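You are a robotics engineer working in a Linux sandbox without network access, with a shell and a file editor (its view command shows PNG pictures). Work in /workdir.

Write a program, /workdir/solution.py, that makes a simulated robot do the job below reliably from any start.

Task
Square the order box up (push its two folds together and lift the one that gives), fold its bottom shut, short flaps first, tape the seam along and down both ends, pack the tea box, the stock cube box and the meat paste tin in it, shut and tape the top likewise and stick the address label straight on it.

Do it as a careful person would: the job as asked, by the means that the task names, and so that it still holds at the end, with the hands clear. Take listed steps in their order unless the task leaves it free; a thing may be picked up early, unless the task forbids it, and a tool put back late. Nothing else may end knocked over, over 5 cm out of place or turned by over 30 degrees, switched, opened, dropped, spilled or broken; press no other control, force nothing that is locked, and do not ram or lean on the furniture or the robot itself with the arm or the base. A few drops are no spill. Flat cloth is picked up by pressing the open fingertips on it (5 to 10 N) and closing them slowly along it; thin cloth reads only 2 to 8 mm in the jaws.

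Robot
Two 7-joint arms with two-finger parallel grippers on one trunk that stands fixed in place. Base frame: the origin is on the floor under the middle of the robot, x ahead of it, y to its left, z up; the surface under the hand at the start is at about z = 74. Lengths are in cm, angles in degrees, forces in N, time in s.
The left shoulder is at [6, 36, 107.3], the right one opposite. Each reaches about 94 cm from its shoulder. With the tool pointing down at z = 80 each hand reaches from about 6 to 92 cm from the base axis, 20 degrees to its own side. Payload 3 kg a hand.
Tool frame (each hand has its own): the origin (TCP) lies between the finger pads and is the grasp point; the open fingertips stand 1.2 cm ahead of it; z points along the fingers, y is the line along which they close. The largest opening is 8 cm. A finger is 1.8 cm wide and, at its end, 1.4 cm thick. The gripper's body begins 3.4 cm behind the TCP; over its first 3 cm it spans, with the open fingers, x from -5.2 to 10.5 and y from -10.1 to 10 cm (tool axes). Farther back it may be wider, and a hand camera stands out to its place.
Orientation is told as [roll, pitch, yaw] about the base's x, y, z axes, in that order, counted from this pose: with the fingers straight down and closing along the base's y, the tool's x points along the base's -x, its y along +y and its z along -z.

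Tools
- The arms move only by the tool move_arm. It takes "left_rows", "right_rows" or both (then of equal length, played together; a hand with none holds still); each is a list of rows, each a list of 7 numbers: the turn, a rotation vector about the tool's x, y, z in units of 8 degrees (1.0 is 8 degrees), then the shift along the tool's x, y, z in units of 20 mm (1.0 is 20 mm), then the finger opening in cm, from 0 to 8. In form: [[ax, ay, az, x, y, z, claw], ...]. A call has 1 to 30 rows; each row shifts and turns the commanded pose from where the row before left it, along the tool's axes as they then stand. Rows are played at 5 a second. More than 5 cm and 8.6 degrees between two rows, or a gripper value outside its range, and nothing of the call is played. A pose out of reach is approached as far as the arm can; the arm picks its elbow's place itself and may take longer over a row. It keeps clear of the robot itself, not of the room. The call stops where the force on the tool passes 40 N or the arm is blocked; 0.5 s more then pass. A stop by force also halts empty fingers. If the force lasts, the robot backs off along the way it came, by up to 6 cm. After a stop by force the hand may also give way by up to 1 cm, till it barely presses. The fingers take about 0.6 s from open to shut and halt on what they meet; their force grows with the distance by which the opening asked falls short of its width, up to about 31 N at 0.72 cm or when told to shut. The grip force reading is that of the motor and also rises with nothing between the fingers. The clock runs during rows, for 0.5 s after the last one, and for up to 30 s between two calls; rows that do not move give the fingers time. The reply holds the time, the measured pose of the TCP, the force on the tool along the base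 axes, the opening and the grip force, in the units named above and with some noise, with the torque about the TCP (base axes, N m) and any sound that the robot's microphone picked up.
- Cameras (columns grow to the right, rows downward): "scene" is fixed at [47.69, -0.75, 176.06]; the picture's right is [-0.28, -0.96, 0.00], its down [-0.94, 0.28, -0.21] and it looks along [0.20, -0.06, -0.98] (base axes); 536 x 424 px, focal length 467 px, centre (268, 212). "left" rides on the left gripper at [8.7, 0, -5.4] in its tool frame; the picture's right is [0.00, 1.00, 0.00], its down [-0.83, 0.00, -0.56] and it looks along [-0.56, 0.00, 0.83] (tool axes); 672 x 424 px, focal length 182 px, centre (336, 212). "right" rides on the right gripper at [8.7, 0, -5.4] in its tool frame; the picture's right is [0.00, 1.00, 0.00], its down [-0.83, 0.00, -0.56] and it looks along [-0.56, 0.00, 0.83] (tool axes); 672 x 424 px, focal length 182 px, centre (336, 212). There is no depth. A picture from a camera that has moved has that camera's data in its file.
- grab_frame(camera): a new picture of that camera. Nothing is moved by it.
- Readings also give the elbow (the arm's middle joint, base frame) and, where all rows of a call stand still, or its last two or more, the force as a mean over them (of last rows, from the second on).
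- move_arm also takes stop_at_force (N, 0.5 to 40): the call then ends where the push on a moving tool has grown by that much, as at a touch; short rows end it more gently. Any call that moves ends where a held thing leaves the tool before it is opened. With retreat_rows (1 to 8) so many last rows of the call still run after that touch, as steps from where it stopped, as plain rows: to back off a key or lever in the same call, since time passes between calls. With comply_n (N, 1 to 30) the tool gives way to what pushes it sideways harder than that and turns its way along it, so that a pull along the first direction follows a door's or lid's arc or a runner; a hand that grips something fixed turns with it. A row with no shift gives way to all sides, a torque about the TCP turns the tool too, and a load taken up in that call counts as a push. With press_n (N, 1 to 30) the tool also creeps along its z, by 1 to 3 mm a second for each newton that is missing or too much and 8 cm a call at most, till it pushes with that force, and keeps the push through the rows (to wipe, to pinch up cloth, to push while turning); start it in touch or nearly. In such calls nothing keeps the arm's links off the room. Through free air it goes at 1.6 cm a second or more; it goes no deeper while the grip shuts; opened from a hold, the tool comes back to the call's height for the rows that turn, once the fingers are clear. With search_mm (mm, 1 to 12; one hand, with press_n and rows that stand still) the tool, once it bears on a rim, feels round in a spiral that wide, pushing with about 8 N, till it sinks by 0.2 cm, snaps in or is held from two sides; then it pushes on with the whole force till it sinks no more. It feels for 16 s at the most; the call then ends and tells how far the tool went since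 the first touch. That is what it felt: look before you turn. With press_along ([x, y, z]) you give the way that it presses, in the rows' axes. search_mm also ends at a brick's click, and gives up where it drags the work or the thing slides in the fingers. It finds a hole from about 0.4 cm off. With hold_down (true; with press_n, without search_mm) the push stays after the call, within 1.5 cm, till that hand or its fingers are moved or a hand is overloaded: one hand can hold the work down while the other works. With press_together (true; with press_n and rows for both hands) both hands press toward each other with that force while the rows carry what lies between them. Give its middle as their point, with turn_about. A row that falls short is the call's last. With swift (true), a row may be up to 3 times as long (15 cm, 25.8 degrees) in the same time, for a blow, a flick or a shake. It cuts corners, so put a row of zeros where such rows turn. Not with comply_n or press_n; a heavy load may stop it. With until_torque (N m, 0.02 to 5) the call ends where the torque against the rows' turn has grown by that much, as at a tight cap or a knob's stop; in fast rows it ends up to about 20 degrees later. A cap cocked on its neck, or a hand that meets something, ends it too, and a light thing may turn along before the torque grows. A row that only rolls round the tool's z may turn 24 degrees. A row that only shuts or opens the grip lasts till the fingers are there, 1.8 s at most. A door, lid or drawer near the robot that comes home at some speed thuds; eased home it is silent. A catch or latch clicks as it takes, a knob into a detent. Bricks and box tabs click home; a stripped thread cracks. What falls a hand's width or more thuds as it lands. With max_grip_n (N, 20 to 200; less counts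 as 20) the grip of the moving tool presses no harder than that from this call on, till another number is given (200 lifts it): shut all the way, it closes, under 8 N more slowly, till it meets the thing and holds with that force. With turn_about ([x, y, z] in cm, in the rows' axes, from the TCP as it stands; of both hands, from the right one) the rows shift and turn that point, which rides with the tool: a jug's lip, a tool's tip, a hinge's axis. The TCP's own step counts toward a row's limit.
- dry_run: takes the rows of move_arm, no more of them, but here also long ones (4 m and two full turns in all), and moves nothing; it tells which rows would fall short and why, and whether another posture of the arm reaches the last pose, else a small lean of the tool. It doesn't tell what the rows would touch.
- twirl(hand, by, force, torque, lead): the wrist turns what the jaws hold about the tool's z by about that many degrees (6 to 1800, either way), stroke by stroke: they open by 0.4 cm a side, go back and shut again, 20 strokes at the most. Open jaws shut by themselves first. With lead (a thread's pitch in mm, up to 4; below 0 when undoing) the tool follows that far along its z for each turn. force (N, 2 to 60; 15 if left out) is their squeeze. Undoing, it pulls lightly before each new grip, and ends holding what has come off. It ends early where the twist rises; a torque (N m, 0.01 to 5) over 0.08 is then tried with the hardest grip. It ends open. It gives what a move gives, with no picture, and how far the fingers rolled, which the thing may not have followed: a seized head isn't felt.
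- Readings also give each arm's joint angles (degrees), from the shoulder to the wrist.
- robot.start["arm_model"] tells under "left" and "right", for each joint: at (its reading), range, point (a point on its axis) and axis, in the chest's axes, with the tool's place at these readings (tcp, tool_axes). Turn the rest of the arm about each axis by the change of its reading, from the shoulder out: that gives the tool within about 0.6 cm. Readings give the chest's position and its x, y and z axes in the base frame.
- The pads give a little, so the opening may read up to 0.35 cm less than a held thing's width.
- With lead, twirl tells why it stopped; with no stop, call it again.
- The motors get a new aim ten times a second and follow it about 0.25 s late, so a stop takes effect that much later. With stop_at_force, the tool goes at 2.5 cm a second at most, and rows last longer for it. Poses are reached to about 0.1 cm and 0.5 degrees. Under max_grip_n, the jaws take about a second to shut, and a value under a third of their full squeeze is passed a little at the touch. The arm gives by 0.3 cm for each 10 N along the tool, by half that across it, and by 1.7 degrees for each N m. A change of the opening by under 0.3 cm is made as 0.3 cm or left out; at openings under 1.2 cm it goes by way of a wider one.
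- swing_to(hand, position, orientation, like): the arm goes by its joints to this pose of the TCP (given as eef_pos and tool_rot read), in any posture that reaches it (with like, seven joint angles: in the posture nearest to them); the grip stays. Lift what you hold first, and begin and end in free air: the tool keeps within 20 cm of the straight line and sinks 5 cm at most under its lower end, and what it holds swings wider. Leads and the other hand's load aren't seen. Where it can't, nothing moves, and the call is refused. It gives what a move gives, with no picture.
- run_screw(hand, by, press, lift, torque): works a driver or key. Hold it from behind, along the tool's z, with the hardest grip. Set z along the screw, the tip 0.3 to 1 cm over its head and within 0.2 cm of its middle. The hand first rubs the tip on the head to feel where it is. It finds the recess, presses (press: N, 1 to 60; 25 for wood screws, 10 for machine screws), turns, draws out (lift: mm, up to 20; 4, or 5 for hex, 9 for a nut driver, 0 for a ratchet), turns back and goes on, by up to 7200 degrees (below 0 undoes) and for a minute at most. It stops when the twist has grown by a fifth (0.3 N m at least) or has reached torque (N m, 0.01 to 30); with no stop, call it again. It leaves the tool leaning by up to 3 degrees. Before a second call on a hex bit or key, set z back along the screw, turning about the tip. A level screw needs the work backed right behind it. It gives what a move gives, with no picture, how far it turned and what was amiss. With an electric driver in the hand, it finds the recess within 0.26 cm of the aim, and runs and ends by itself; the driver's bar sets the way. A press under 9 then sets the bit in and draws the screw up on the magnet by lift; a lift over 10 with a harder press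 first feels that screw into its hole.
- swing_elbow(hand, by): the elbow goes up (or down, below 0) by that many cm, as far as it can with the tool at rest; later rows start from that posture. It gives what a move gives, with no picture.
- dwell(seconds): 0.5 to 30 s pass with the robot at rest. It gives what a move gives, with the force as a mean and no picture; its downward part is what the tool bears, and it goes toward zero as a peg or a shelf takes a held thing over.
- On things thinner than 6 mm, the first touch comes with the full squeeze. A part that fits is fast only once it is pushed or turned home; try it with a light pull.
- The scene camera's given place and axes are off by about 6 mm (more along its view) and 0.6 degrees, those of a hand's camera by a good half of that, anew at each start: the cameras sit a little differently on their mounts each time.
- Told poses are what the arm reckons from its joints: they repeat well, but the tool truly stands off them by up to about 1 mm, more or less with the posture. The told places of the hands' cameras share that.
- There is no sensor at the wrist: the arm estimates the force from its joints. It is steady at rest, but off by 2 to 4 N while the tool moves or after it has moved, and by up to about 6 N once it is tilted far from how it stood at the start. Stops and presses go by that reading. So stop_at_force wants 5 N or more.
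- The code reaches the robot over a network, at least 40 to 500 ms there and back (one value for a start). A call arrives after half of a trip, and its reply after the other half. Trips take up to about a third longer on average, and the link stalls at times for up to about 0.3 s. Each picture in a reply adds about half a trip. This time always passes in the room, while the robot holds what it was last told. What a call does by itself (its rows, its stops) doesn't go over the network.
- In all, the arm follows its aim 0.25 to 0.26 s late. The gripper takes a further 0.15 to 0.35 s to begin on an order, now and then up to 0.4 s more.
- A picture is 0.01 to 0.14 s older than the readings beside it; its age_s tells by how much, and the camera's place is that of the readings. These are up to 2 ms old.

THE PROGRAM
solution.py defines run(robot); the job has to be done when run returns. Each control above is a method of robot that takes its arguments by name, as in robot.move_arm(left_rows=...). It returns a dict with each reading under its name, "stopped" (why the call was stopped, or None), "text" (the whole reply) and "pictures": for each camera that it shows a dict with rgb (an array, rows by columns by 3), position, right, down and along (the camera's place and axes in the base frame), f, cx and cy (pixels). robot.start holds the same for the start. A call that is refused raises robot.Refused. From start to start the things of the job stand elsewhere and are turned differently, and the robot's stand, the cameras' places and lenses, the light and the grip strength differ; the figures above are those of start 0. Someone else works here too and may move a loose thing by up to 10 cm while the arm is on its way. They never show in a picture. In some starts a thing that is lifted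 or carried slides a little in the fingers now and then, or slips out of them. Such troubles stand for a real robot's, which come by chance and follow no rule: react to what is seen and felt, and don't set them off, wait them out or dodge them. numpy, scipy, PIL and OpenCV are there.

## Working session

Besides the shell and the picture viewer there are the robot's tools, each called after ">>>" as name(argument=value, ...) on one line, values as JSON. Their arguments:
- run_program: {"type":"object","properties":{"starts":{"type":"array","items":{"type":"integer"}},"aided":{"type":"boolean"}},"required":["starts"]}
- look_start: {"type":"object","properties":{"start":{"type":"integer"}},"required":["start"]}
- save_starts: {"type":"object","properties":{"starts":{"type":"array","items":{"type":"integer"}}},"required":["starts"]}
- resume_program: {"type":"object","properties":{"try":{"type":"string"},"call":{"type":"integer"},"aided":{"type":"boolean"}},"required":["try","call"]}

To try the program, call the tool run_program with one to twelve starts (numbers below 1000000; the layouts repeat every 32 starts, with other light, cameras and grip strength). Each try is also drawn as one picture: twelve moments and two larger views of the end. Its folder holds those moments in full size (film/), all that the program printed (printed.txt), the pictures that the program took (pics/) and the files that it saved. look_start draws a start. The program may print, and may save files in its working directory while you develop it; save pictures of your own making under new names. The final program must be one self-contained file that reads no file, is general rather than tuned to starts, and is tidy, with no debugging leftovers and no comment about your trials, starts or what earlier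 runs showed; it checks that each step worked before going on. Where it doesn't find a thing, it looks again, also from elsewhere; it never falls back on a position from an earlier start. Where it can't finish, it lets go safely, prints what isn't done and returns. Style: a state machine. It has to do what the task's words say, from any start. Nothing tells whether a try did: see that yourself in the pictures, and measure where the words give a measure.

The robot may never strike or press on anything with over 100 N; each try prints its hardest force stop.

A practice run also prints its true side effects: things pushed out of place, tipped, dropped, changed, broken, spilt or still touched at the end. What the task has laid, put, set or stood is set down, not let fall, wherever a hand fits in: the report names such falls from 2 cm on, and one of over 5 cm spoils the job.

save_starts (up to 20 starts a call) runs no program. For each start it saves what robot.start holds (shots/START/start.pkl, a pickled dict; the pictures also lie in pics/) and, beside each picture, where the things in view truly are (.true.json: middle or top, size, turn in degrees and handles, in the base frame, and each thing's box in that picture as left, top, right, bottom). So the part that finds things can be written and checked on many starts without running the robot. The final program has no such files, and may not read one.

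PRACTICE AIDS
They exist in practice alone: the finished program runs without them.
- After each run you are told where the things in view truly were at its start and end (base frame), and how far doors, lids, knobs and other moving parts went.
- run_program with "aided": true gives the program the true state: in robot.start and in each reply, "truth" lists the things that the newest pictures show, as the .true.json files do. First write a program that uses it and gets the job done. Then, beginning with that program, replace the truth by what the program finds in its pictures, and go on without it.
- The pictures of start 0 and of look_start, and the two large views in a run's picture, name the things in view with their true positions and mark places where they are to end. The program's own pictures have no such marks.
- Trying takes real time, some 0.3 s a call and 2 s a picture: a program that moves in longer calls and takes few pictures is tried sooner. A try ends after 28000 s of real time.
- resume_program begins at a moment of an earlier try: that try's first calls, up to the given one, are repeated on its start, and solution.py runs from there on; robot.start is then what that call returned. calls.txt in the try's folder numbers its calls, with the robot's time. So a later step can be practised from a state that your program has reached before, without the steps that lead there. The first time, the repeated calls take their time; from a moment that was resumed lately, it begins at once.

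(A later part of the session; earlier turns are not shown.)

```bash
cd /workdir; sed -n 420,800p src/c_job.py
```

```text
        spot = Spot(self.bench.x + hold - HALF_WIDTH, self.bench.y, 0)
        self.leave(self.quarter_turn(clamp, unloaded, spot, TUBE / 2 + clamp.spot.distance(tube)))
        self.box = replace(self.bench, yaw=-90)
        return 'fold_short_flaps'

    # ---- folding an end shut

    def slide_box(self, goal, *shapes):
        """Look at the box. Unless it stands at the goal, take it by a long flap and slide it there."""
        arms, start = self.arms, self.find_box(*shapes)
        if start.distance(goal) < 2.5 and abs(start.yaw - goal.yaw) < 6:
            return start

        def pinch(share, up=0.0):
            spot = start.toward(goal, share)
            return (spot.point(0, -(WIDTH + BOARD) / 2, self.deck + FLAP - 2.3 + up),
                    pointing_down(spot.yaw + (180 if min(start.yaw, goal.yaw) < -55 else 0)))

        arms.travel([{'right': pinch(0, 8)}], claw=5)
        check(arms.go('right', pinch(0), step=2), 'the hand came down on the box')
        check(0.15 < arms.grip('right', 0, max_grip_n=200) < 0.8, 'the jaws missed the flap')
        check(arms.go('right', *map(pinch, np.linspace(0, 1, 13)[1:]), step=1.5), 'the box met something')
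        arms.grip('right', 4)
        arms.go('right', pinch(1, 8))
        arms.travel([{'right': pinch(0.3, 12)}])
        self.box = goal
        box = self.find_box(*shapes)
        check(box.distance(goal) < 3 and abs(box.yaw - goal.yaw) < 7, 'the box did not follow the hand')
        return box

    def fold_short_flaps(self):
        """Bend both short flaps far into the box, so that they spring back only to level."""
        arms, hinge = self.arms, self.deck - 0.62
        if self.upright:
            box = self.slide_box(replace(self.bench, yaw=-38), 'open', 'short flaps shut')
        else:
            box = self.find_box('open', 'lying', 'short flaps shut')
            self.done.add('square the box up')

        def hands(angle, radius, gap=0.0, up=0.0):
            poses = {}
            for hand, side in SIDE.items():
                out = -side * box.along
                aside = side * box.across if box.yaw > -55 else -box.across
                lean = rot(np.cross(Z, out), -15 * ramp(angle, 50, 0))
                tool_axes = lean @ axes(-Z, aside * cosd(28) + out * sind(28))
                inner = -np.sign(tool_axes[:, 1] @ out)
                tip = (0.9 * ramp(angle, 70, 100), inner * (5.4 - 1.4 * ramp(angle, 70, 100)), 1.2)
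                flap, face = Z * cosd(angle) - out * sind(angle), out * cosd(angle) + Z * sind(angle)
                point = box.point(up=hinge + up) + LENGTH / 2 * out + 2 * aside + radius * flap + (BOARD + gap) * face
                poses[hand] = placing(tip, point, tool_axes)
            return poses

        def fold(angles):
            return [hands(angle, np.interp(angle, (0, 90, 128, 135), (7, 5, 4, 3.8))) for angle in angles]

        arms.travel([hands(0, 7, 1.8, 5)], claw=8)
        check(arms.move([hands(0, 7, 1.8)], step=0.5, stop_at_force=10), 'a finger came down on a flap')
        check(arms.move(fold(range(0, 121, 10)), step=1) or arms.move(fold((105, 120)), step=0.5, stop_at_force=14),
              'the short flaps jammed')
        for angle in range(130, 171, 10):
            if not arms.move(fold((angle - 5, angle)), step=0.4, stop_at_force=14):
                break
        arms.move([dict(arms.aim)] * 10)
        arms.move([hands(back, 4.2) for back in range(angle - 20, 69, -10)], step=1)
        self.rise(self.deck + 14)
        return 'fold_long_flaps'

    def on_long_flap(self, hand, angle, gap=0.0, up=0.0):
        """The fingertips against the outside of the long flap on the hand's own side."""
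        out = SIDE[hand] * self.box.across
        flap, face = Z * cosd(angle) - out * sind(angle), out * cosd(angle) + Z * sind(angle)
        point = (self.box.point(0, SIDE[hand] * WIDTH / 2, self.deck - 0.27 + up)
                 + max(3.75, 6 - angle / 40) * flap + (BOARD + gap) * face)
        tip = np.interp(angle, (55, 75), (-0.9, 0.9)), 0, 1.2
        return placing(tip, point, rot(np.cross(Z, out), 25) @ axes(-Z, out))

    def fold_long_flaps(self):
        arms = self.arms
        self.slide_box(self.bench, 'short flaps shut', 'open', 'long flaps ajar')

        def hands(angle, gap=0.0, up=0.0):
            return {hand: self.on_long_flap(hand, angle, gap, up) for hand in SIDE}

        arms.travel([hands(0, 3, 8)], claw=5)
        arms.move([hands(0, 1.5)], step=2)
        if not arms.move([hands(angle) for angle in range(0, 61, 10)], step=1, stop_at_force=15):
            arms.move([hands(0, 1.5), hands(0, 3, 10)], step=2)
            self.fold_over_short_flap()
        arms.move([hands(angle) for angle in (70, 80, 90, 98)], step=1)
        arms.move([hands(angle) for angle in range(80, 19, -10)], step=1)
        arms.move([hands(20, 3, 10)])
        return 'tape'

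    def fold_over_short_flap(self):
        """Where the goods kept the near short flap from being creased flat, it blocks the long ones.

        The left hand lays its fingers on it and steadies the box while the right hand starts its flap.
        """
        arms, box, flap = self.arms, self.box, self.on_long_flap

        def holding(back, up, lean=58):
            return placing((0.9, 0, -1.3), box.point(-HALF_LENGTH - back, 0, self.deck - 0.3 + up),
                           rot(box.across, -lean) @ axes(-Z, -box.along))

        arms.travel([{'left': holding(4, 16, 20)}, {'left': holding(1, 8)}, {'left': holding(0, 4)}], claw=3)
        unloaded = arms.force('left')
        arms.go('left', holding(0, -0.3), step=0.5, stop_at_force=14)
        arms.bear_down('left', 18, unloaded)
        arms.go('right', flap('right', 0, 1.5), step=2)
        check(arms.go('right', *[flap('right', angle) for angle in range(0, 61, 10)], step=1, stop_at_force=20),
              'the right long flap jammed')
        arms.go('left', holding(0, 1), holding(5, 3), holding(6, 16, 20), step=2)
        arms.travel([{'left': flap('left', 0, 8, 12)}, {'left': flap('left', 0, 3, 8)}], claw=5)
        arms.go('left', flap('left', 0, 1.5), step=2)
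        both = [{'left': flap('left', angle), 'right': flap('right', 60 + angle / 6)} for angle in range(0, 61, 10)]
        check(arms.move(both, step=1, stop_at_force=20), 'the left long flap jammed')

    # ---- taping

    def tape(self):
        self.find_thing('tape gun')
        self.find_box('long flaps ajar', 'short flaps shut', 'shut')
        self.done.add(f'fold the {self.end} shut')
        self.lay_strip()
        return 'inspect_tape'

    def inspect_tape(self):
        self.find_thing('tape gun')
        box = self.find_box('shut', 'long flaps ajar')
        views = self.cameras.look(*SIDE)
        self.arms.cruise([{'left': (box.point(-HALF_LENGTH - 13, 5, self.deck + up), pointing_down(box.yaw, 25))}
                          for up in (17, 10)])
        views += self.cameras.look('left')
        self.rise(self.deck + 17, 'left')
        if see_tape(views, box, self.deck):
            self.done.add(f'tape the {self.end}')
        elif self.strips[self.end] < 3:
            self.lay_strip()
            raise Setback('the seam needed another strip of tape')
        return 'tidy_gun'

    def tidy_gun(self):
        """See that the tape gun lies where it was taken from. The job does not wait long for that."""
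        onward = 'take_label' if self.upright else 'turn_upright'
        if self.visits[self.stage('tidy_gun')] == self.VISITS:
            return onward
        gun, home = self.find_thing('tape gun'), self.gun_home
        if not home or not gun.fallen and gun.distance(home) < 2 and abs(wrap(gun.yaw - home.yaw)) < 10:
            self.gun_home = None
            return onward
        self.take_gun()
        try:
            if gun.fallen:
                self.present_gun()
        finally:
            self.return_gun()
        return 'tidy_gun'

    def lay_strip(self):
        self.take_gun()
        try:
            self.present_gun()
            self.hold_flaps()
            self.start_tape()
            self.run_tape()
            self.strips[self.end] += 1
        finally:
            self.return_gun()
        self.rise(self.deck + 12, 'left')

    def on_flaps(self, box, up):
        return placing((0.9, 0, 1.2), box.point(-9, 0, self.deck + up), rot(box.across, -12) @ axes(-Z, -box.along))

    def hold_flaps(self):
        """The left hand holds both long flaps down near the robot's end."""
        self.arms.travel([{'left': self.on_flaps(self.box, 10)}], claw=8)
        unloaded = self.arms.force('left')
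        check(self.arms.go('left', self.on_flaps(self.box, -0.2), step=1) and self.arms.bear_down('left', 22, unloaded),
              'the long flaps could not be held down')

    def draw_box(self, goal):
        """Slide the box with the fingertips on its long flaps."""
        self.park('right')
        self.hold_flaps()
        depth = self.arms.aim['left'][0][2] - self.on_flaps(self.box, 0)[0][2]
        self.arms.go('left', *[self.on_flaps(self.box.toward(goal, share), depth) for share in (0.25, 0.5, 0.75, 1)],
                     step=0.6, turn=2)
        self.box = goal

    def hold_edge(self):
        """The left hand moves out of the gun's way and holds the box by its left edge."""
        arms, box = self.arms, self.box

        def pose(across, up):
            return placing((-0.9, 0, 1.2), box.point(2, across, self.deck + up),
                           axes(-box.across * sind(55) - Z * cosd(55), Z))

        position, tool_axes = arms.aim['left']
        aside = position + 8 * Z + 24 * box.across
        arms.go('left', (position + 5 * Z, tool_axes), (aside, axes(-Z, -box.along)), step=3)
        arms.travel([{'left': p} for p in ((aside, axes(-Z, -box.across)), pose(15, 4), pose(7.6, 1.2))], claw=6)
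        unloaded = arms.force('left')
        arms.go('left', pose(7.6, -0.2), step=0.4)
        arms.bear_down('left', 20, unloaded)

    def gun_grip(self, gun, up=0.0):
        shift, turn = self.gun_slip
        return placing(shift, gun.point(up=HANDLE_HEIGHT + up), axes(-Z, -gun.along) @ turn.T)

    @property
    def roller(self):
        shift, turn = self.gun_slip
        return shift + turn @ ROLLER

    def gun_pose(self, along, up, tilt=0.0, across=0.0, twist=0.0):
        """The roller at that place from the middle of the box's upper end, the gun tilted toward the robot.

        With twist, the hand rolls on against the handle and so urges the roller toward the robot.
        """
        box = self.box
        position, tool_axes = placing(self.roller, box.point(along, across, self.deck + up),
                                      rot(box.across, -tilt) @ axes(box.across, Z) @ self.gun_slip[1].T)
        return position, rot(box.across, twist) @ tool_axes

    def allow_for_creep(self, length):
        """The gun has slid that far out of the jaws."""
        shift, turn = self.gun_slip
        self.gun_slip = shift - length * turn @ X, turn

    def holds_gun(self):
        return abs(self.arms.width('right') - HANDLE_WIDTH) < 0.4

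    def can_take_gun(self, gun, margin=-0.5, ignored=()):
        pose = gun.point(-PLATE_OVERHANG * gun.fallen, 0, HANDLE_HEIGHT), pointing_down(gun.yaw)
        return (spare_reach('right', pose) > 1.5 + margin
                and self.room_by_box(hand_outline('right', pose, 5), 'tape gun', *ignored, box=self.bench) > margin)

    def free_gun(self):
        """Slide the gun to where the hand can take it. If the box is in the way of that, slide the box aside."""
        shift = next(self.drags('tape gun', self.can_take_gun), None)
        check(shift is not None, 'there is no room to take the tape gun')
        if self.touch('tape gun', shift, self.box):
            self.drag('tape gun', shift)
            return
        places = [Spot(self.bench.x - back, self.bench.y + aside, self.bench.yaw + turn)
                  for back, aside, turn in product((0, 3, 6), range(-15, 16, 3), (-20, 0, 20))
                  if not back or self.bench.x - back > self.table_edge + 11]
        for box in sorted(places, key=lambda box: box.distance(self.box) + abs(box.yaw - self.box.yaw) / 5):
            if self.box_can_go(box) and self.touch('tape gun', shift, box, margin=1.5):
                self.draw_box(box)
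                return
        raise Setback('there is no room to slide the tape gun')

    def take_gun(self):
        """With the box on its bench, take the gun from wherever it lies and bring it over its own place."""
        arms, gun, self.gun_slip = self.arms, self.things['tape gun'], NO_SLIP
        if not self.can_take_gun(gun):
            self.gun_home = self.gun_home or gun
            self.free_gun()
            raise Setback('the tape gun did not lie where the hand could take it')
        if self.box.distance(self.bench) > 3.5 or abs(self.box.yaw - self.bench.yaw) > 10:
            self.draw_box(self.bench)
            raise Setback('the box had to be slid back to its place')
        # From any other side than the right it has to pass over the flaps, and its nose may droop.
        approach, lift = (22, 18) if gun.y < self.box.y - 22 else (self.deck + 12, self.deck + 21)
        if gun.y > self.box.y - 12:
            self.park('left')
        for up, back, shares in ((approach, 6, (0.5, 1)), (12, 2, (1,))):
            above = gun.point(-back, 0, HANDLE_HEIGHT + up)
            arms.travel([{'right': (above, pointing_down(gun.yaw * share))} for share in shares], claw=8)
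            self.look_closely('right', 'tape gun')
            gun = self.things['tape gun']
        if gun.fallen:
            self.gun_slip = -PLATE_OVERHANG * X, np.eye(3)
        arms.travel([{'right': self.gun_grip(gun, 6)}], claw=5, stop_at_force=15)
        check(arms.go('right', self.gun_grip(gun), step=0.5, stop_at_force=10), 'the hand came down on the tape gun')
        arms.grip('right', 0, max_grip_n=200)
        check(self.holds_gun(), 'the jaws missed the tape gun')
        self.handled.add('tape gun')
        self.gun_home = self.gun_home or gun
        arms.go('right', *[self.gun_grip(gun.toward(self.gun_home, share), lift) for share in (0, 0.5, 1)], step=2.5)

    def beside_box(self):
        """Where the gun hangs on its way between its place and the box."""
        return self.box.point(4, -28, 29), axes(self.box.across, Z)

    def present_gun(self):
        """Hang the gun beyond the far end. Its weight can turn it in the jaws, so the left hand looks how it sits."""
        arms, gun = self.arms, self.things['tape gun']
        check(self.holds_gun(), 'the tape gun slipped from the jaws')
        arms.travel([{'right': self.beside_box()}], step=2.5, turn=6)
        if gun.fallen:
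            self.right_gun(turn_over=True)
        else:
            arms.travel([{'right': self.gun_pose(16.5, -2, 0, -15)}], step=2.5, turn=6)
        for last in (False, True):
            arms.travel([{'right': self.gun_pose(16.5, -2)}], step=2.5, turn=6)
            arms.travel([{'left': (self.box.point(-6, 4, self.deck + 29), pointing_down(self.box.yaw, 45))}])
            self.gun_slip = see_gun_slip(self.cameras.look('left'), arms.pose('right')) or self.gun_slip
            check(self.gun_slip[0][0] > -2.5, 'the tape gun has slid down in the jaws')
            if last or self.gun_slip[1][0, 2] < sind(6):
                return
            self.right_gun()

    def right_gun(self, turn_over=False):
        """Hang the gun to the left of the box, where the left fingertips push it back into line with the jaws."""
        arms, box, shift = self.arms, self.box, self.gun_slip[0]
        hanging = box.point(0, 19, 36), axes(box.across, Z)
        high = shifted(hanging, (self.deck - 7) * Z)
        aside = box.point(0, 42, 36), pointing_down(box.yaw)

        def pushing(gap):
            return placing((0, 0, 1.2), hanging[0] + hanging[1] @ (shift + (-9, 0, 2.5 + gap)), axes(-box.across, Z))

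        arms.travel([{'left': aside}, {'left': pushing(13)}], claw=1)
        self.rise(self.deck + 29, 'right')
        arms.travel([{'right': high}, {'right': hanging}], step=2.5)
        arms.go('left', pushing(6), step=2.5)
        arms.go('left', pushing(0), step=0.5, stop_at_force=10)
        arms.travel([{'left': pushing(13)}, {'left': aside}])
        self.gun_slip = shift, np.eye(3)
        if turn_over:
            self.turn_gun_over(hanging)
            arms.travel([{'left': aside}])
        arms.travel([{'right': high}, {'right': self.gun_pose(16.5, 11.5)}], step=2.5)

    def turn_gun_over(self, hanging):
        """The left hand takes the handle's end and turns the hanging gun half round; the right one takes it back."""
        arms, box = self.arms, self.box

        def at_end(up, swing=-90, across=0.0):
            return hanging[0] + (10 - PLATE_OVERHANG + up) * Z + across * box.across, pointing_down(box.yaw + swing)

        def hand_over(giver, taker):
            check(abs(arms.grip(taker, 0, max_grip_n=200) - HANDLE_WIDTH) < 0.4, 'the jaws missed the tape gun')
            arms.grip(giver, 6)

        arms.travel([{'left': at_end(6, across=14)}, {'left': at_end(6)}], claw=6)
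        check(arms.go('left', at_end(0), step=0.5, stop_at_force=10), 'the hand came down on the tape gun')
        hand_over('right', 'left')
        arms.go('right', shifted(hanging, -14 * box.across), step=2)
        arms.go('left', at_end(0, 0), at_end(0, 90), turn=5)
        hanging = shifted(hanging, -PLATE_OVERHANG * Z)
        arms.go('right', shifted(hanging, -14 * box.across), shifted(hanging, -5 * box.across), hanging, step=1.5)
        hand_over('left', 'right')
        arms.go('left', at_end(6, 90), at_end(6, 90, 14), step=2)
        self.gun_slip = NO_SLIP

    def roll(self, *points, **options):
        """Take the roller through points as gun_pose has them. Returns whether tape was heard coming off the roll."""
        self.arms.go('right', *[self.gun_pose(*point) for point in points], pivot=self.roller, **options)
        check(self.arms.width('right') > 1, 'the tape gun slipped from the jaws')
        return 'rip' in self.arms.heard

    def start_tape(self):
        """Press the tape onto the far end and roll it up to the edge.

        The gun pries a weak grip open, but the grip stiffens the farther the handle twists in it.
        """
        wall, tilt = HALF_LENGTH + ROLLER_RADIUS - 1.1, 7
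        for twist in np.interp(self.arms.grip_force('right'), (20, 28), (13, 0)) + np.array([0, 5, 10]):
            self.roll((15, -1, tilt), (15, -TAIL, tilt), step=1.5, turn=4)
            taken = self.roll((wall, -TAIL, tilt), (wall, -TAIL, tilt, 0, twist), (wall, 2.4 - TAIL, tilt, 0, twist),
                              step=0.4, turn=3)
            self.allow_for_creep(0.04 * twist)
            if taken:
                self.roll((wall, -0.4, tilt, 0, twist), (wall, -0.4, tilt), step=0.4, turn=3)
                self.roll((wall, 1.0, tilt), (wall, 1.6, tilt), (11.3, 1.9, 10), step=0.3)
                return
            self.roll((wall, 2.4 - TAIL, tilt), (15, 2.4 - TAIL, tilt), step=0.5, turn=3)
        raise Setback('the tape did not take on the far end')

    def run_tape(self):
        """Roll the tape along the seam and down the near end, and cut it."""
        arms, box, roll = self.arms, self.box, self.roll

        def roller_at():
            position, tool_axes = arms.aim['right']
            offset = position + tool_axes @ self.roller - box.point(up=self.deck)
            return offset @ box.along, offset[2]
```

```bash
cd /workdir; sed -n 800,1161p src/c_job.py
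```

```text
            return offset @ box.along, offset[2]

        level = ROLLER_RADIUS - 0.2
        roll((11.3, 1.6, 10))
        arms.bear_down('right', 9, arms.force('right'))
        self.allow_for_creep(roller_at()[1] - level)
        roll((7.5, level, 16), step=0.5)
        self.hold_edge()
        roll((-10, level, 18), step=0.7)
        roll((-11, level, 40), (-11.5, level - 0.25, 60), (-12.2, level - 0.35, 78), step=0.4, turn=5)
        # No tape comes off while the roller is caught on the edge. Then it has to go round it more widely.
        for out in (-14.8, -15.8, -16.8):
            roll((-13.5, 0.6, 78), (out, 0.2, 78), (out, -0.9, 78), step=0.3)
            to_wall = arms.pressing('right', box.along, 5, arms.force('right'))
            roll(*[(out, -0.9, 78)] * round(-6 * (out + 12.8)), **to_wall)
            arms.sync('right')
            wall = min(roller_at()[0], -11.5)
            if roll((wall + 0.15, -1.5, 78), (wall + 0.33, -TAIL, 78), step=0.5):
                break
        # The blade cuts when the gun is tilted up. In a weak grip it sags, and so forces the jaws a little apart.
        for closer, up, tilt in CUTTING:
            sag = min(np.degrees((arms.width('right') - HANDLE_WIDTH) / FINGER_WIDTH), 10)
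            roll((wall + closer, up - TAIL, tilt, 0, -sag), step=0.5, turn=3)
            if 'snap' in arms.heard:
                break
        roll((wall - 5, -TAIL, 41), step=1)
        roll((wall - 5, 0, 41), (wall - 5, 0, 10, -24), step=2.5, turn=6)

    def return_gun(self):
        """Lay the gun in its place, for as long as it stays in the jaws."""
        arms, home = self.arms, self.gun_home

        def held():
            return arms.width('right') > 1

        way = [self.beside_box(), self.gun_grip(home, 18)]
        if held() and (arms.pose('right')[0] - self.box.centre) @ self.box.across > -15:
            self.rise(self.deck + 29, 'right')
            way[0] = shifted(way[0], self.deck * Z)
        if held() and not arms.go('right', *way, step=2.5, turn=6) and held():
            with suppress(arms.robot.Refused):
                arms.swing('right', way[-1])
        if held():
            arms.sync('right')
            arms.go('right', self.gun_grip(home, 1.5), step=1.5)
        if held():
            arms.go('right', self.gun_grip(home, -0.2), step=0.3, stop_at_force=7)
            self.things['tape gun'] = home
        arms.grip('right', 5)
        self.rise(24, 'right')

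    # ---- packing

    def packing_spot(self, bench=None):
        """In line with the right arm, the open box leaves room for its wrist between the flaps."""
        bench = bench or self.bench
        return replace(bench, yaw=bearing(bench.centre - SHOULDER['right']) - 10)

    def turn_upright(self):
        """Clamp the box by its long walls and turn it over, resting it on its end half way."""
        arms, box = self.arms, self.find_box('shut')
        first_hold, last_hold, off_centre = 13.2, 9.0, 3.0
        clamp = Clamp(box.moved(-off_centre), HALF_WIDTH, first_hold, rolls=(-35, -35), gap=2)
        arms.travel([clamp.but(height=28, gap=5).poses()], claw=4.5)
        check(arms.move([clamp.poses()], step=2), 'a hand met something beside the box')
        unloaded = arms.squeeze(box.across)
        clamp = self.tighten(clamp.but(gap=-0.4), unloaded)
        clamp = self.quarter_turn(clamp, unloaded, self.bench, HALF_LENGTH + off_centre)

        clamp = clamp.but(spot=self.bench.moved(self.deck - first_hold - last_hold), height=HALF_LENGTH + off_centre,
                          rolls=(-90, -90))
        arms.travel([clamp.but(turn=turn).poses() for turn in (75, 0)])
        unloaded = arms.squeeze(box.across)
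        clamp = self.tighten(clamp.but(turn=0, gap=-0.4), unloaded)
        self.leave(self.quarter_turn(clamp, unloaded, self.packing_spot().moved(off_centre), last_hold))
        self.box, self.upright = self.packing_spot(), True
        return 'pack'

    def pack(self):
        name = next(name for name in STOWAGE if name not in self.packed)
        self.slide_box(self.packing_spot(), 'open')
        if name not in self.handled or not self.lies_in_box(name):
            self.find_thing(name)
            if self.make_room(name):
                return 'pack'
            self.carry(name, *self.pick(name))
            check(self.lies_in_box(name), f'the {name} is not in the box')
        self.packed.add(name)
        del self.things[name]
        if len(self.packed) < len(STOWAGE):
            return 'pack'
        self.done.add('pack the goods')
        self.bench = self.choose_bench()
        return 'fold_short_flaps'

    def lies_in_box(self, name):
        box, hand = self.box, STOWAGE[name].hand
        for along, across in ((0, -3 * SIDE[hand]), (-4, -8 * SIDE[hand])):
            self.arms.travel([{hand: (box.point(along, across, 27), pointing_down(box.yaw - 90 * SIDE[hand]))}])
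            if see_in_box(*self.cameras.look(hand), name, box):
                return True
        return False

    def grips(self, name, spot, margin=0.4, ignored=(), box=None):
        """The ways to take one of the goods from that spot, the best first, as (swing, pose)."""
        stowage = STOWAGE[name]
        easy = bearing(spot.centre - SHOULDER[stowage.hand]) - 30 * SIDE[stowage.hand]
        ways = []
        for turn in range(0, 360, 20 if stowage.tilt and not spot.fallen else 180):
            swing = easy + wrap(spot.yaw + turn - easy)
            pose = (spot.point(up=stowage.grip_height) + stowage.overhang * heading(swing),
                    pointing_down(swing, stowage.tilt))
            if abs(swing - easy) < 125 and spare_reach(stowage.hand, pose) > margin + 0.5:
                outline = hand_outline(stowage.hand, pose, min(8, GOODS[name][1] + 2.4))
                room = self.room_by_box(outline, name, *ignored, box=box) - min(self.bumps[name] // 2, 2)
                if room > margin:
                    ways.append((abs(swing - easy) / 100 - min(room, 2), swing, pose))
        return [way[1:] for way in sorted(ways, key=lambda way: way[0])]

    def make_room(self, name):
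        """If the hand cannot take the thing or stow it, move the box, or else the thing. Returns whether it did."""
        def can_take(box, margin):
            return self.grips(name, self.things[name], margin, box=box)

        def can_stow(box, margin):
            return spare_reach(STOWAGE[name].hand, self.stowed(name, box)) > margin

        if can_take(self.box, 0.4) and can_stow(self.box, 2):
            return False
        boxes = [box for box in map(self.packing_spot, self.benches())
                 if box.distance(self.box) > 3 and can_stow(box, 4) and self.box_can_go(box)]
        better = [box for box in boxes if can_take(box, 1.2)] or ([] if can_stow(self.box, 2) else boxes)
        if better:
            self.bench = replace(min(better, key=self.box.distance), yaw=self.bench.yaw)
            return True
        if can_take(self.box, 0.4):
            return False
        for shift in self.drags(name, partial(self.grips, name)):
            if self.touch(name, shift, self.box):
                self.drag(name, shift)
                return True
        apart = self.things[name].distance
        farthest = max(boxes, key=apart, default=self.box)
        check(apart(farthest) > apart(self.box) + 2, f'there is no room to take the {name}')
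        self.bench = replace(farthest, yaw=self.bench.yaw)
        return True

    def drags(self, name, can_take):
        """The slides that let the hand take the thing, the shortest first; after them those that shove goods."""
        spot = self.things[name]
        corners = np.vstack([footprint(spot.moved(*block[3:]), *block[:2]) for block in blocks_of(name, spot)])
        least, most = min(0, self.table_edge + 6 - corners[:, 0].mean()), max(0, 88 - corners[:, 0].max())
        steps = range(-20, 21, 2)
        shifts = sorted(grid([dx for dx in steps if least <= dx <= most], steps, [0]), key=np.linalg.norm)
        for (shoved, margin), shift in product(product(((), GOODS), (1.5, 0.7)), shifts[1:]):
            if can_take(replace(spot, x=spot.x + shift[0], y=spot.y + shift[1]), margin, shoved):
                rooms = [self.room_by_box(corners + share * shift, name, *shoved) for share in np.linspace(0, 1, 6)]
                if min(rooms) > min(rooms[0], 1) - 0.1:
                    yield shift

    def touch(self, name, shift, box, margin=-0.5):
        """How to put the fingertips on top of a thing for that slide, as (hand, opening, pose), or None."""
        spot = self.things[name]
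        (length, width, height, *middle), *other_blocks = blocks_of(name, spot)
        lead = 1.2 * unit(shift) + spot.along * (unit(shift) @ spot.along) * (length - width) / 2
        top = spot.point(*middle, height) + lead
        hand = 'left' if top[1] > box.y + 4 else 'right'
        ahead = bearing(top - SHOULDER[hand])

        def leaning(tip, toward, lean, swing):
            return placing(tip, top, rot(heading(toward + 90), -lean) @ pointing_down(toward + swing))

        def room(opening, pose):
            return min(3, *(min(spare_reach(hand, at), self.room_by_box(hand_outline(hand, at, opening), name, box=box))
                            for at in (pose, shifted(pose, shift / 2), shifted(pose, shift))))

        ways = [(1, leaning((0.9, 0, 1.2), ahead, lean, -SIDE[hand] * turn))
                for lean, turn in product((10, 14), range(-90, 91, 15))]
        # With open jaws, the edge of the far pad reaches farther. The near finger then hangs beside the thing.
        if max(room(*way) for way in ways) < margin:
            lean, back = min(30, np.degrees(np.arcsin((height - 0.5) / 9.4))), 1.5 if other_blocks else 0
            poses = [shifted(leaning((0, -4 * side, 1.2), ahead + turn, lean, 90 * side), -back * heading(ahead + turn))
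                     for side, turn in product((SIDE[hand], -SIDE[hand]), (0, -15, 15, -30, 30))]
            beside = other_blocks or blocks_of(name, spot)
            ways = [(8, pose) for pose in poses if clearance(hand_outline(hand, pose, 8), spot, beside) > -0.5]
        best = max(ways, key=lambda way: room(*way), default=None)
        return (hand, *best) if best and room(*best) > margin else None

    def drag(self, name, shift):
        """Slide a thing with the fingertips on its top."""
        arms, spot, touch = self.arms, self.things[name], self.touch(name, shift, self.box)
        check(touch, f'there is no room to slide the {name}')
        hand, opening, pose = touch
        self.park('left' if hand == 'right' else 'right')
        back = unit((SHOULDER[hand] - pose[0]) * (1, 1, 0))
        above = shifted(pose, (self.deck + 11) * Z + 3 * back)
        arms.travel([{hand: shifted(above, 5 * back)}, {hand: above}], claw=opening)
        arms.raise_elbow(hand)
        self.handled.add(name)
        self.slide(hand, pose, shift, 7 if name in GOODS else 14)
        self.things[name] = replace(spot, x=spot.x + shift[0], y=spot.y + shift[1])

    def holds(self, name):
        """By its width, or by its height if it has fallen on its side."""
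        return any(abs(self.arms.width(STOWAGE[name].hand) - size + 0.1) < 0.4 for size in GOODS[name][1:])

    def pick(self, name):
        """Take hold of one of the goods. Returns how, as grips does."""
        arms, hand = self.arms, STOWAGE[name].hand
        ways = self.grips(name, self.things[name])
        check(ways, f'there is no room to take the {name}')
        swing, pose = ways[0]
        arms.travel([{hand: (pose[0] + 26 * Z - 6 * X, pointing_down(swing / 2))}, {hand: shifted(pose, 20 * Z)}])
        arms.raise_elbow(hand)
        arms.travel([{hand: shifted(pose, 11 * Z)}])
        check(self.look_closely(hand, name), f'the {name} has been moved')
        ways = self.grips(name, self.things[name], margin=-0.3)
        check(ways, f'there is no room to take the {name}')
        swing, pose = min(ways, key=lambda way: np.linalg.norm(turn_between(pose[1], way[1][1])))
        arms.travel([{hand: shifted(pose, 4 * Z)}], claw=min(8, GOODS[name][1] + 2.4))
        if not arms.go(hand, pose, step=0.5, stop_at_force=8):
            self.bumps[name] += 1
            raise Setback(f'the hand met something on its way to the {name}')
        arms.grip(hand, 0, max_grip_n=20)
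        self.handled.add(name)
        check(self.holds(name), f'the jaws missed the {name}')
        return swing, pose

    @staticmethod
    def stowed(name, box):
        """The pose that sets the thing on the floor of the box, on the lower edge of the side that it leans to."""
        stowage = STOWAGE[name]
        side, lean = SIDE[stowage.hand], rot(box.across, stowage.lean)
        edge = np.sign(stowage.lean) * GOODS[name][1] / 2 * box.along
        return (box.point(*stowage.place, 2 * BOARD + stowage.spare) + edge
                - lean @ (edge + stowage.overhang * side * box.across - stowage.grip_height * Z),
                lean @ pointing_down(box.yaw - 90 * side, stowage.tilt))

    def carry(self, name, swing, start):
        """Take the thing over the box and stow it; failing that, put it back."""
        arms, box, stowage = self.arms, self.box, STOWAGE[name]
        hand, goal = stowage.hand, self.stowed(name, box)
        final_swing = box.yaw - 90 * SIDE[hand]
        entry = box.point(0.65 * (goal[0] - box.centre) @ box.along, (goal[0] - box.centre) @ box.across, 25), goal[1]
        midway = np.append((start[0] + entry[0])[:2] / 2, TABLE + 26)
        way = [shifted(start, 8 * Z), shifted(start, (TABLE + 25 - start[0][2]) * Z - 3 * X),
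               (midway, pointing_down((swing + final_swing) / 2, stowage.tilt)), entry]
        arms.go(hand, way[0], step=2)
        check(self.holds(name), f'the {name} slipped from the jaws')
        try:
            arms.travel([{hand: pose} for pose in way[1:]], step=3)
            self.stow(name, entry, goal)
        except Setback:
            self.rise(25, hand)
            if self.holds(name):
                arms.go(hand, *way[-2::-1], step=3)
                arms.go(hand, start, step=0.5, stop_at_force=8)
            raise

    def stow(self, name, entry, goal):
        arms, box, stowage = self.arms, self.box, STOWAGE[name]
        hand = stowage.hand
        check(self.holds(name), f'the {name} slipped from the jaws')
        outward = -np.sign(stowage.lean) * box.along if stowage.lean else box.across
        check(arms.go(hand, shifted(entry, -14 * Z), shifted(goal, 4 * Z), step=0.5, stop_at_force=8),
              f'the {name} met the box on its way in')
        # If it lands on a neighbour, it is tried a little farther out.
        for out in (0.4, 0.8):
            if arms.go(hand, shifted(goal, out * outward + 3 * Z), shifted(goal, out * outward + 1.2 * Z),
                       step=0.3, stop_at_force=6):
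                arms.go(hand, shifted(goal, (out - 0.4) * outward), step=0.3, stop_at_force=6)
                break
        check(arms.reading['stopped'] or arms.pose(hand)[0][2] < goal[0][2] + 0.8,
              f'the {name} did not get to the floor of the box')
        arms.grip(hand, arms.width(hand) + 1 + max(stowage.lean, 0) / 12)
        arms.go(hand, shifted(goal, 4 * Z), shifted(entry, -14 * Z), entry, step=1.5)

    # ---- labelling

    def label_spot(self):
        return self.box.moved(0, 4.3)

    @staticmethod
    def at_label(spot, along, up, pitch, ahead):
        """The jaws lie across the spot's line, and the point that far ahead of the TCP is at the place given."""
        fingers = spot.along * cosd(pitch) - Z * sind(pitch)
        return placing((0, 0, ahead), spot.point(along, 0, up), axes(fingers, spot.across))

    def see_label_in_feeder(self, views):
        return see_label(views, self.things['label feeder'].moved(-3), FEEDER_HEIGHT)

    def take_label(self):
        """Lift the end that stands out of the feeder with one finger, pinch it and peel the label off."""
        arms = self.arms
        self.find_box('shut')
        label = self.seek('label', self.see_label_in_feeder)
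        arms.travel([{'left': self.at_label(label, -3.8, 13, 50, 9)}], claw=5)
        label = see_label(self.cameras.look('left'), label, FEEDER_HEIGHT)
        check(label, 'the label is not where it was')
        pose = partial(self.at_label, label)
        check(arms.go('left', pose(-3.8, 7.8, 50, 5), pose(-3.8, 7.8, 50, 1.2), step=0.5, stop_at_force=8),
              'the hand met something at the feeder')
        arms.go('left', pose(-3.1, 8.2, 50, 1.2), pose(-3.1, 9.3, 50, 1.2), step=0.3)
        arms.go('left', pose(-1.9, 7.65, 50, 3.3), step=0.2, claw=2.5)
        arms.grip('left', 0, max_grip_n=200)
        check(arms.go('left', pose(-1.9, 11, 50, 3.3), step=0.4)
              and arms.go('left', pose(-6, self.deck + 11, 50, 3.3), step=1),
              'the label slipped from the jaws', back_to='smooth_label')
        return 'lay_label'

    def lay_label(self):
        """Lay it down far end first. A right fingertip holds that end while the left finger is drawn off the glue."""
        arms, deck, flap = self.arms, self.deck, self.label_spot()
        pose = partial(self.at_label, flap)

        def holding(across, up):
            return placing((-0.9, -4.7, 1.2), flap.point(4.6, across - 1.5, deck + up), axes(flap.across - Z, Z))

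        arms.grip('left', 0, max_grip_n=200)
        arms.travel([{'right': holding(-14, 12)}], claw=8)
        arms.travel([{'left': pose(6.6, deck + 4, 45, 10.9)}], step=3)
        arms.go('left', pose(6.6, deck + 2, 45, 10.9), pose(6.6, deck + 0.8, 45, 10.9), pose(2.2, deck + 1.6, 50, 7.1),
                pose(-1.6, deck + 0.15, 60, 3.3), step=0.4)
        arms.go('right', holding(-5, 2), holding(0, 1.5), step=2)
        unloaded = arms.force('right')
        arms.go('right', holding(0, -0.1), step=0.4)
        arms.bear_down('right', 10, unloaded)
        arms.grip('left', 2.5)
        arms.go('left', pose(-1.6, deck + 0.15, 60, 7.5), step=0.4)
        arms.go('left', pose(-1.6, deck + 2, 60, 16))
        arms.go('right', holding(0, 1.5), holding(-14, 12), step=2.5)
        return 'smooth_label'

    def find_label_on_box(self):
        """If it is neither there nor in the feeder, it still sticks to the finger."""
        self.find_box('shut')
        views = self.cameras.look(*SIDE)
        label = see_label(views, self.label_spot(), self.deck)
        if not label:
            raise Setback('the label is not on the box',
                          back_to='take_label' if self.see_label_in_feeder(views) else 'lay_label')
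        return label

    def smooth_label(self):
        """Rub the label on from its middle outward, by spreading the fingertips on it."""
        arms, label = self.arms, self.find_label_on_box()
        for across in (0.9, -0.9, 2.7, -2.7):
            touch = placing((0, 0, 1.2), label.point(0, across, self.deck), pointing_down(label.yaw - 90))
            arms.travel([{'left': shifted(touch, 1.5 * Z)}])
            arms.grip('left', 0.3)
            unloaded = arms.force('left')
            arms.go('left', shifted(touch, -0.3 * Z), step=0.4)
            arms.bear_down('left', 12, unloaded)
            arms.grip('left', 8)
            arms.go('left', shifted(touch, 1.5 * Z))
        if abs(self.find_label_on_box().yaw - self.box.yaw) < 10:
            self.done.add('stick the label on')
        return None


def run(robot):
    Job(robot).run()
```

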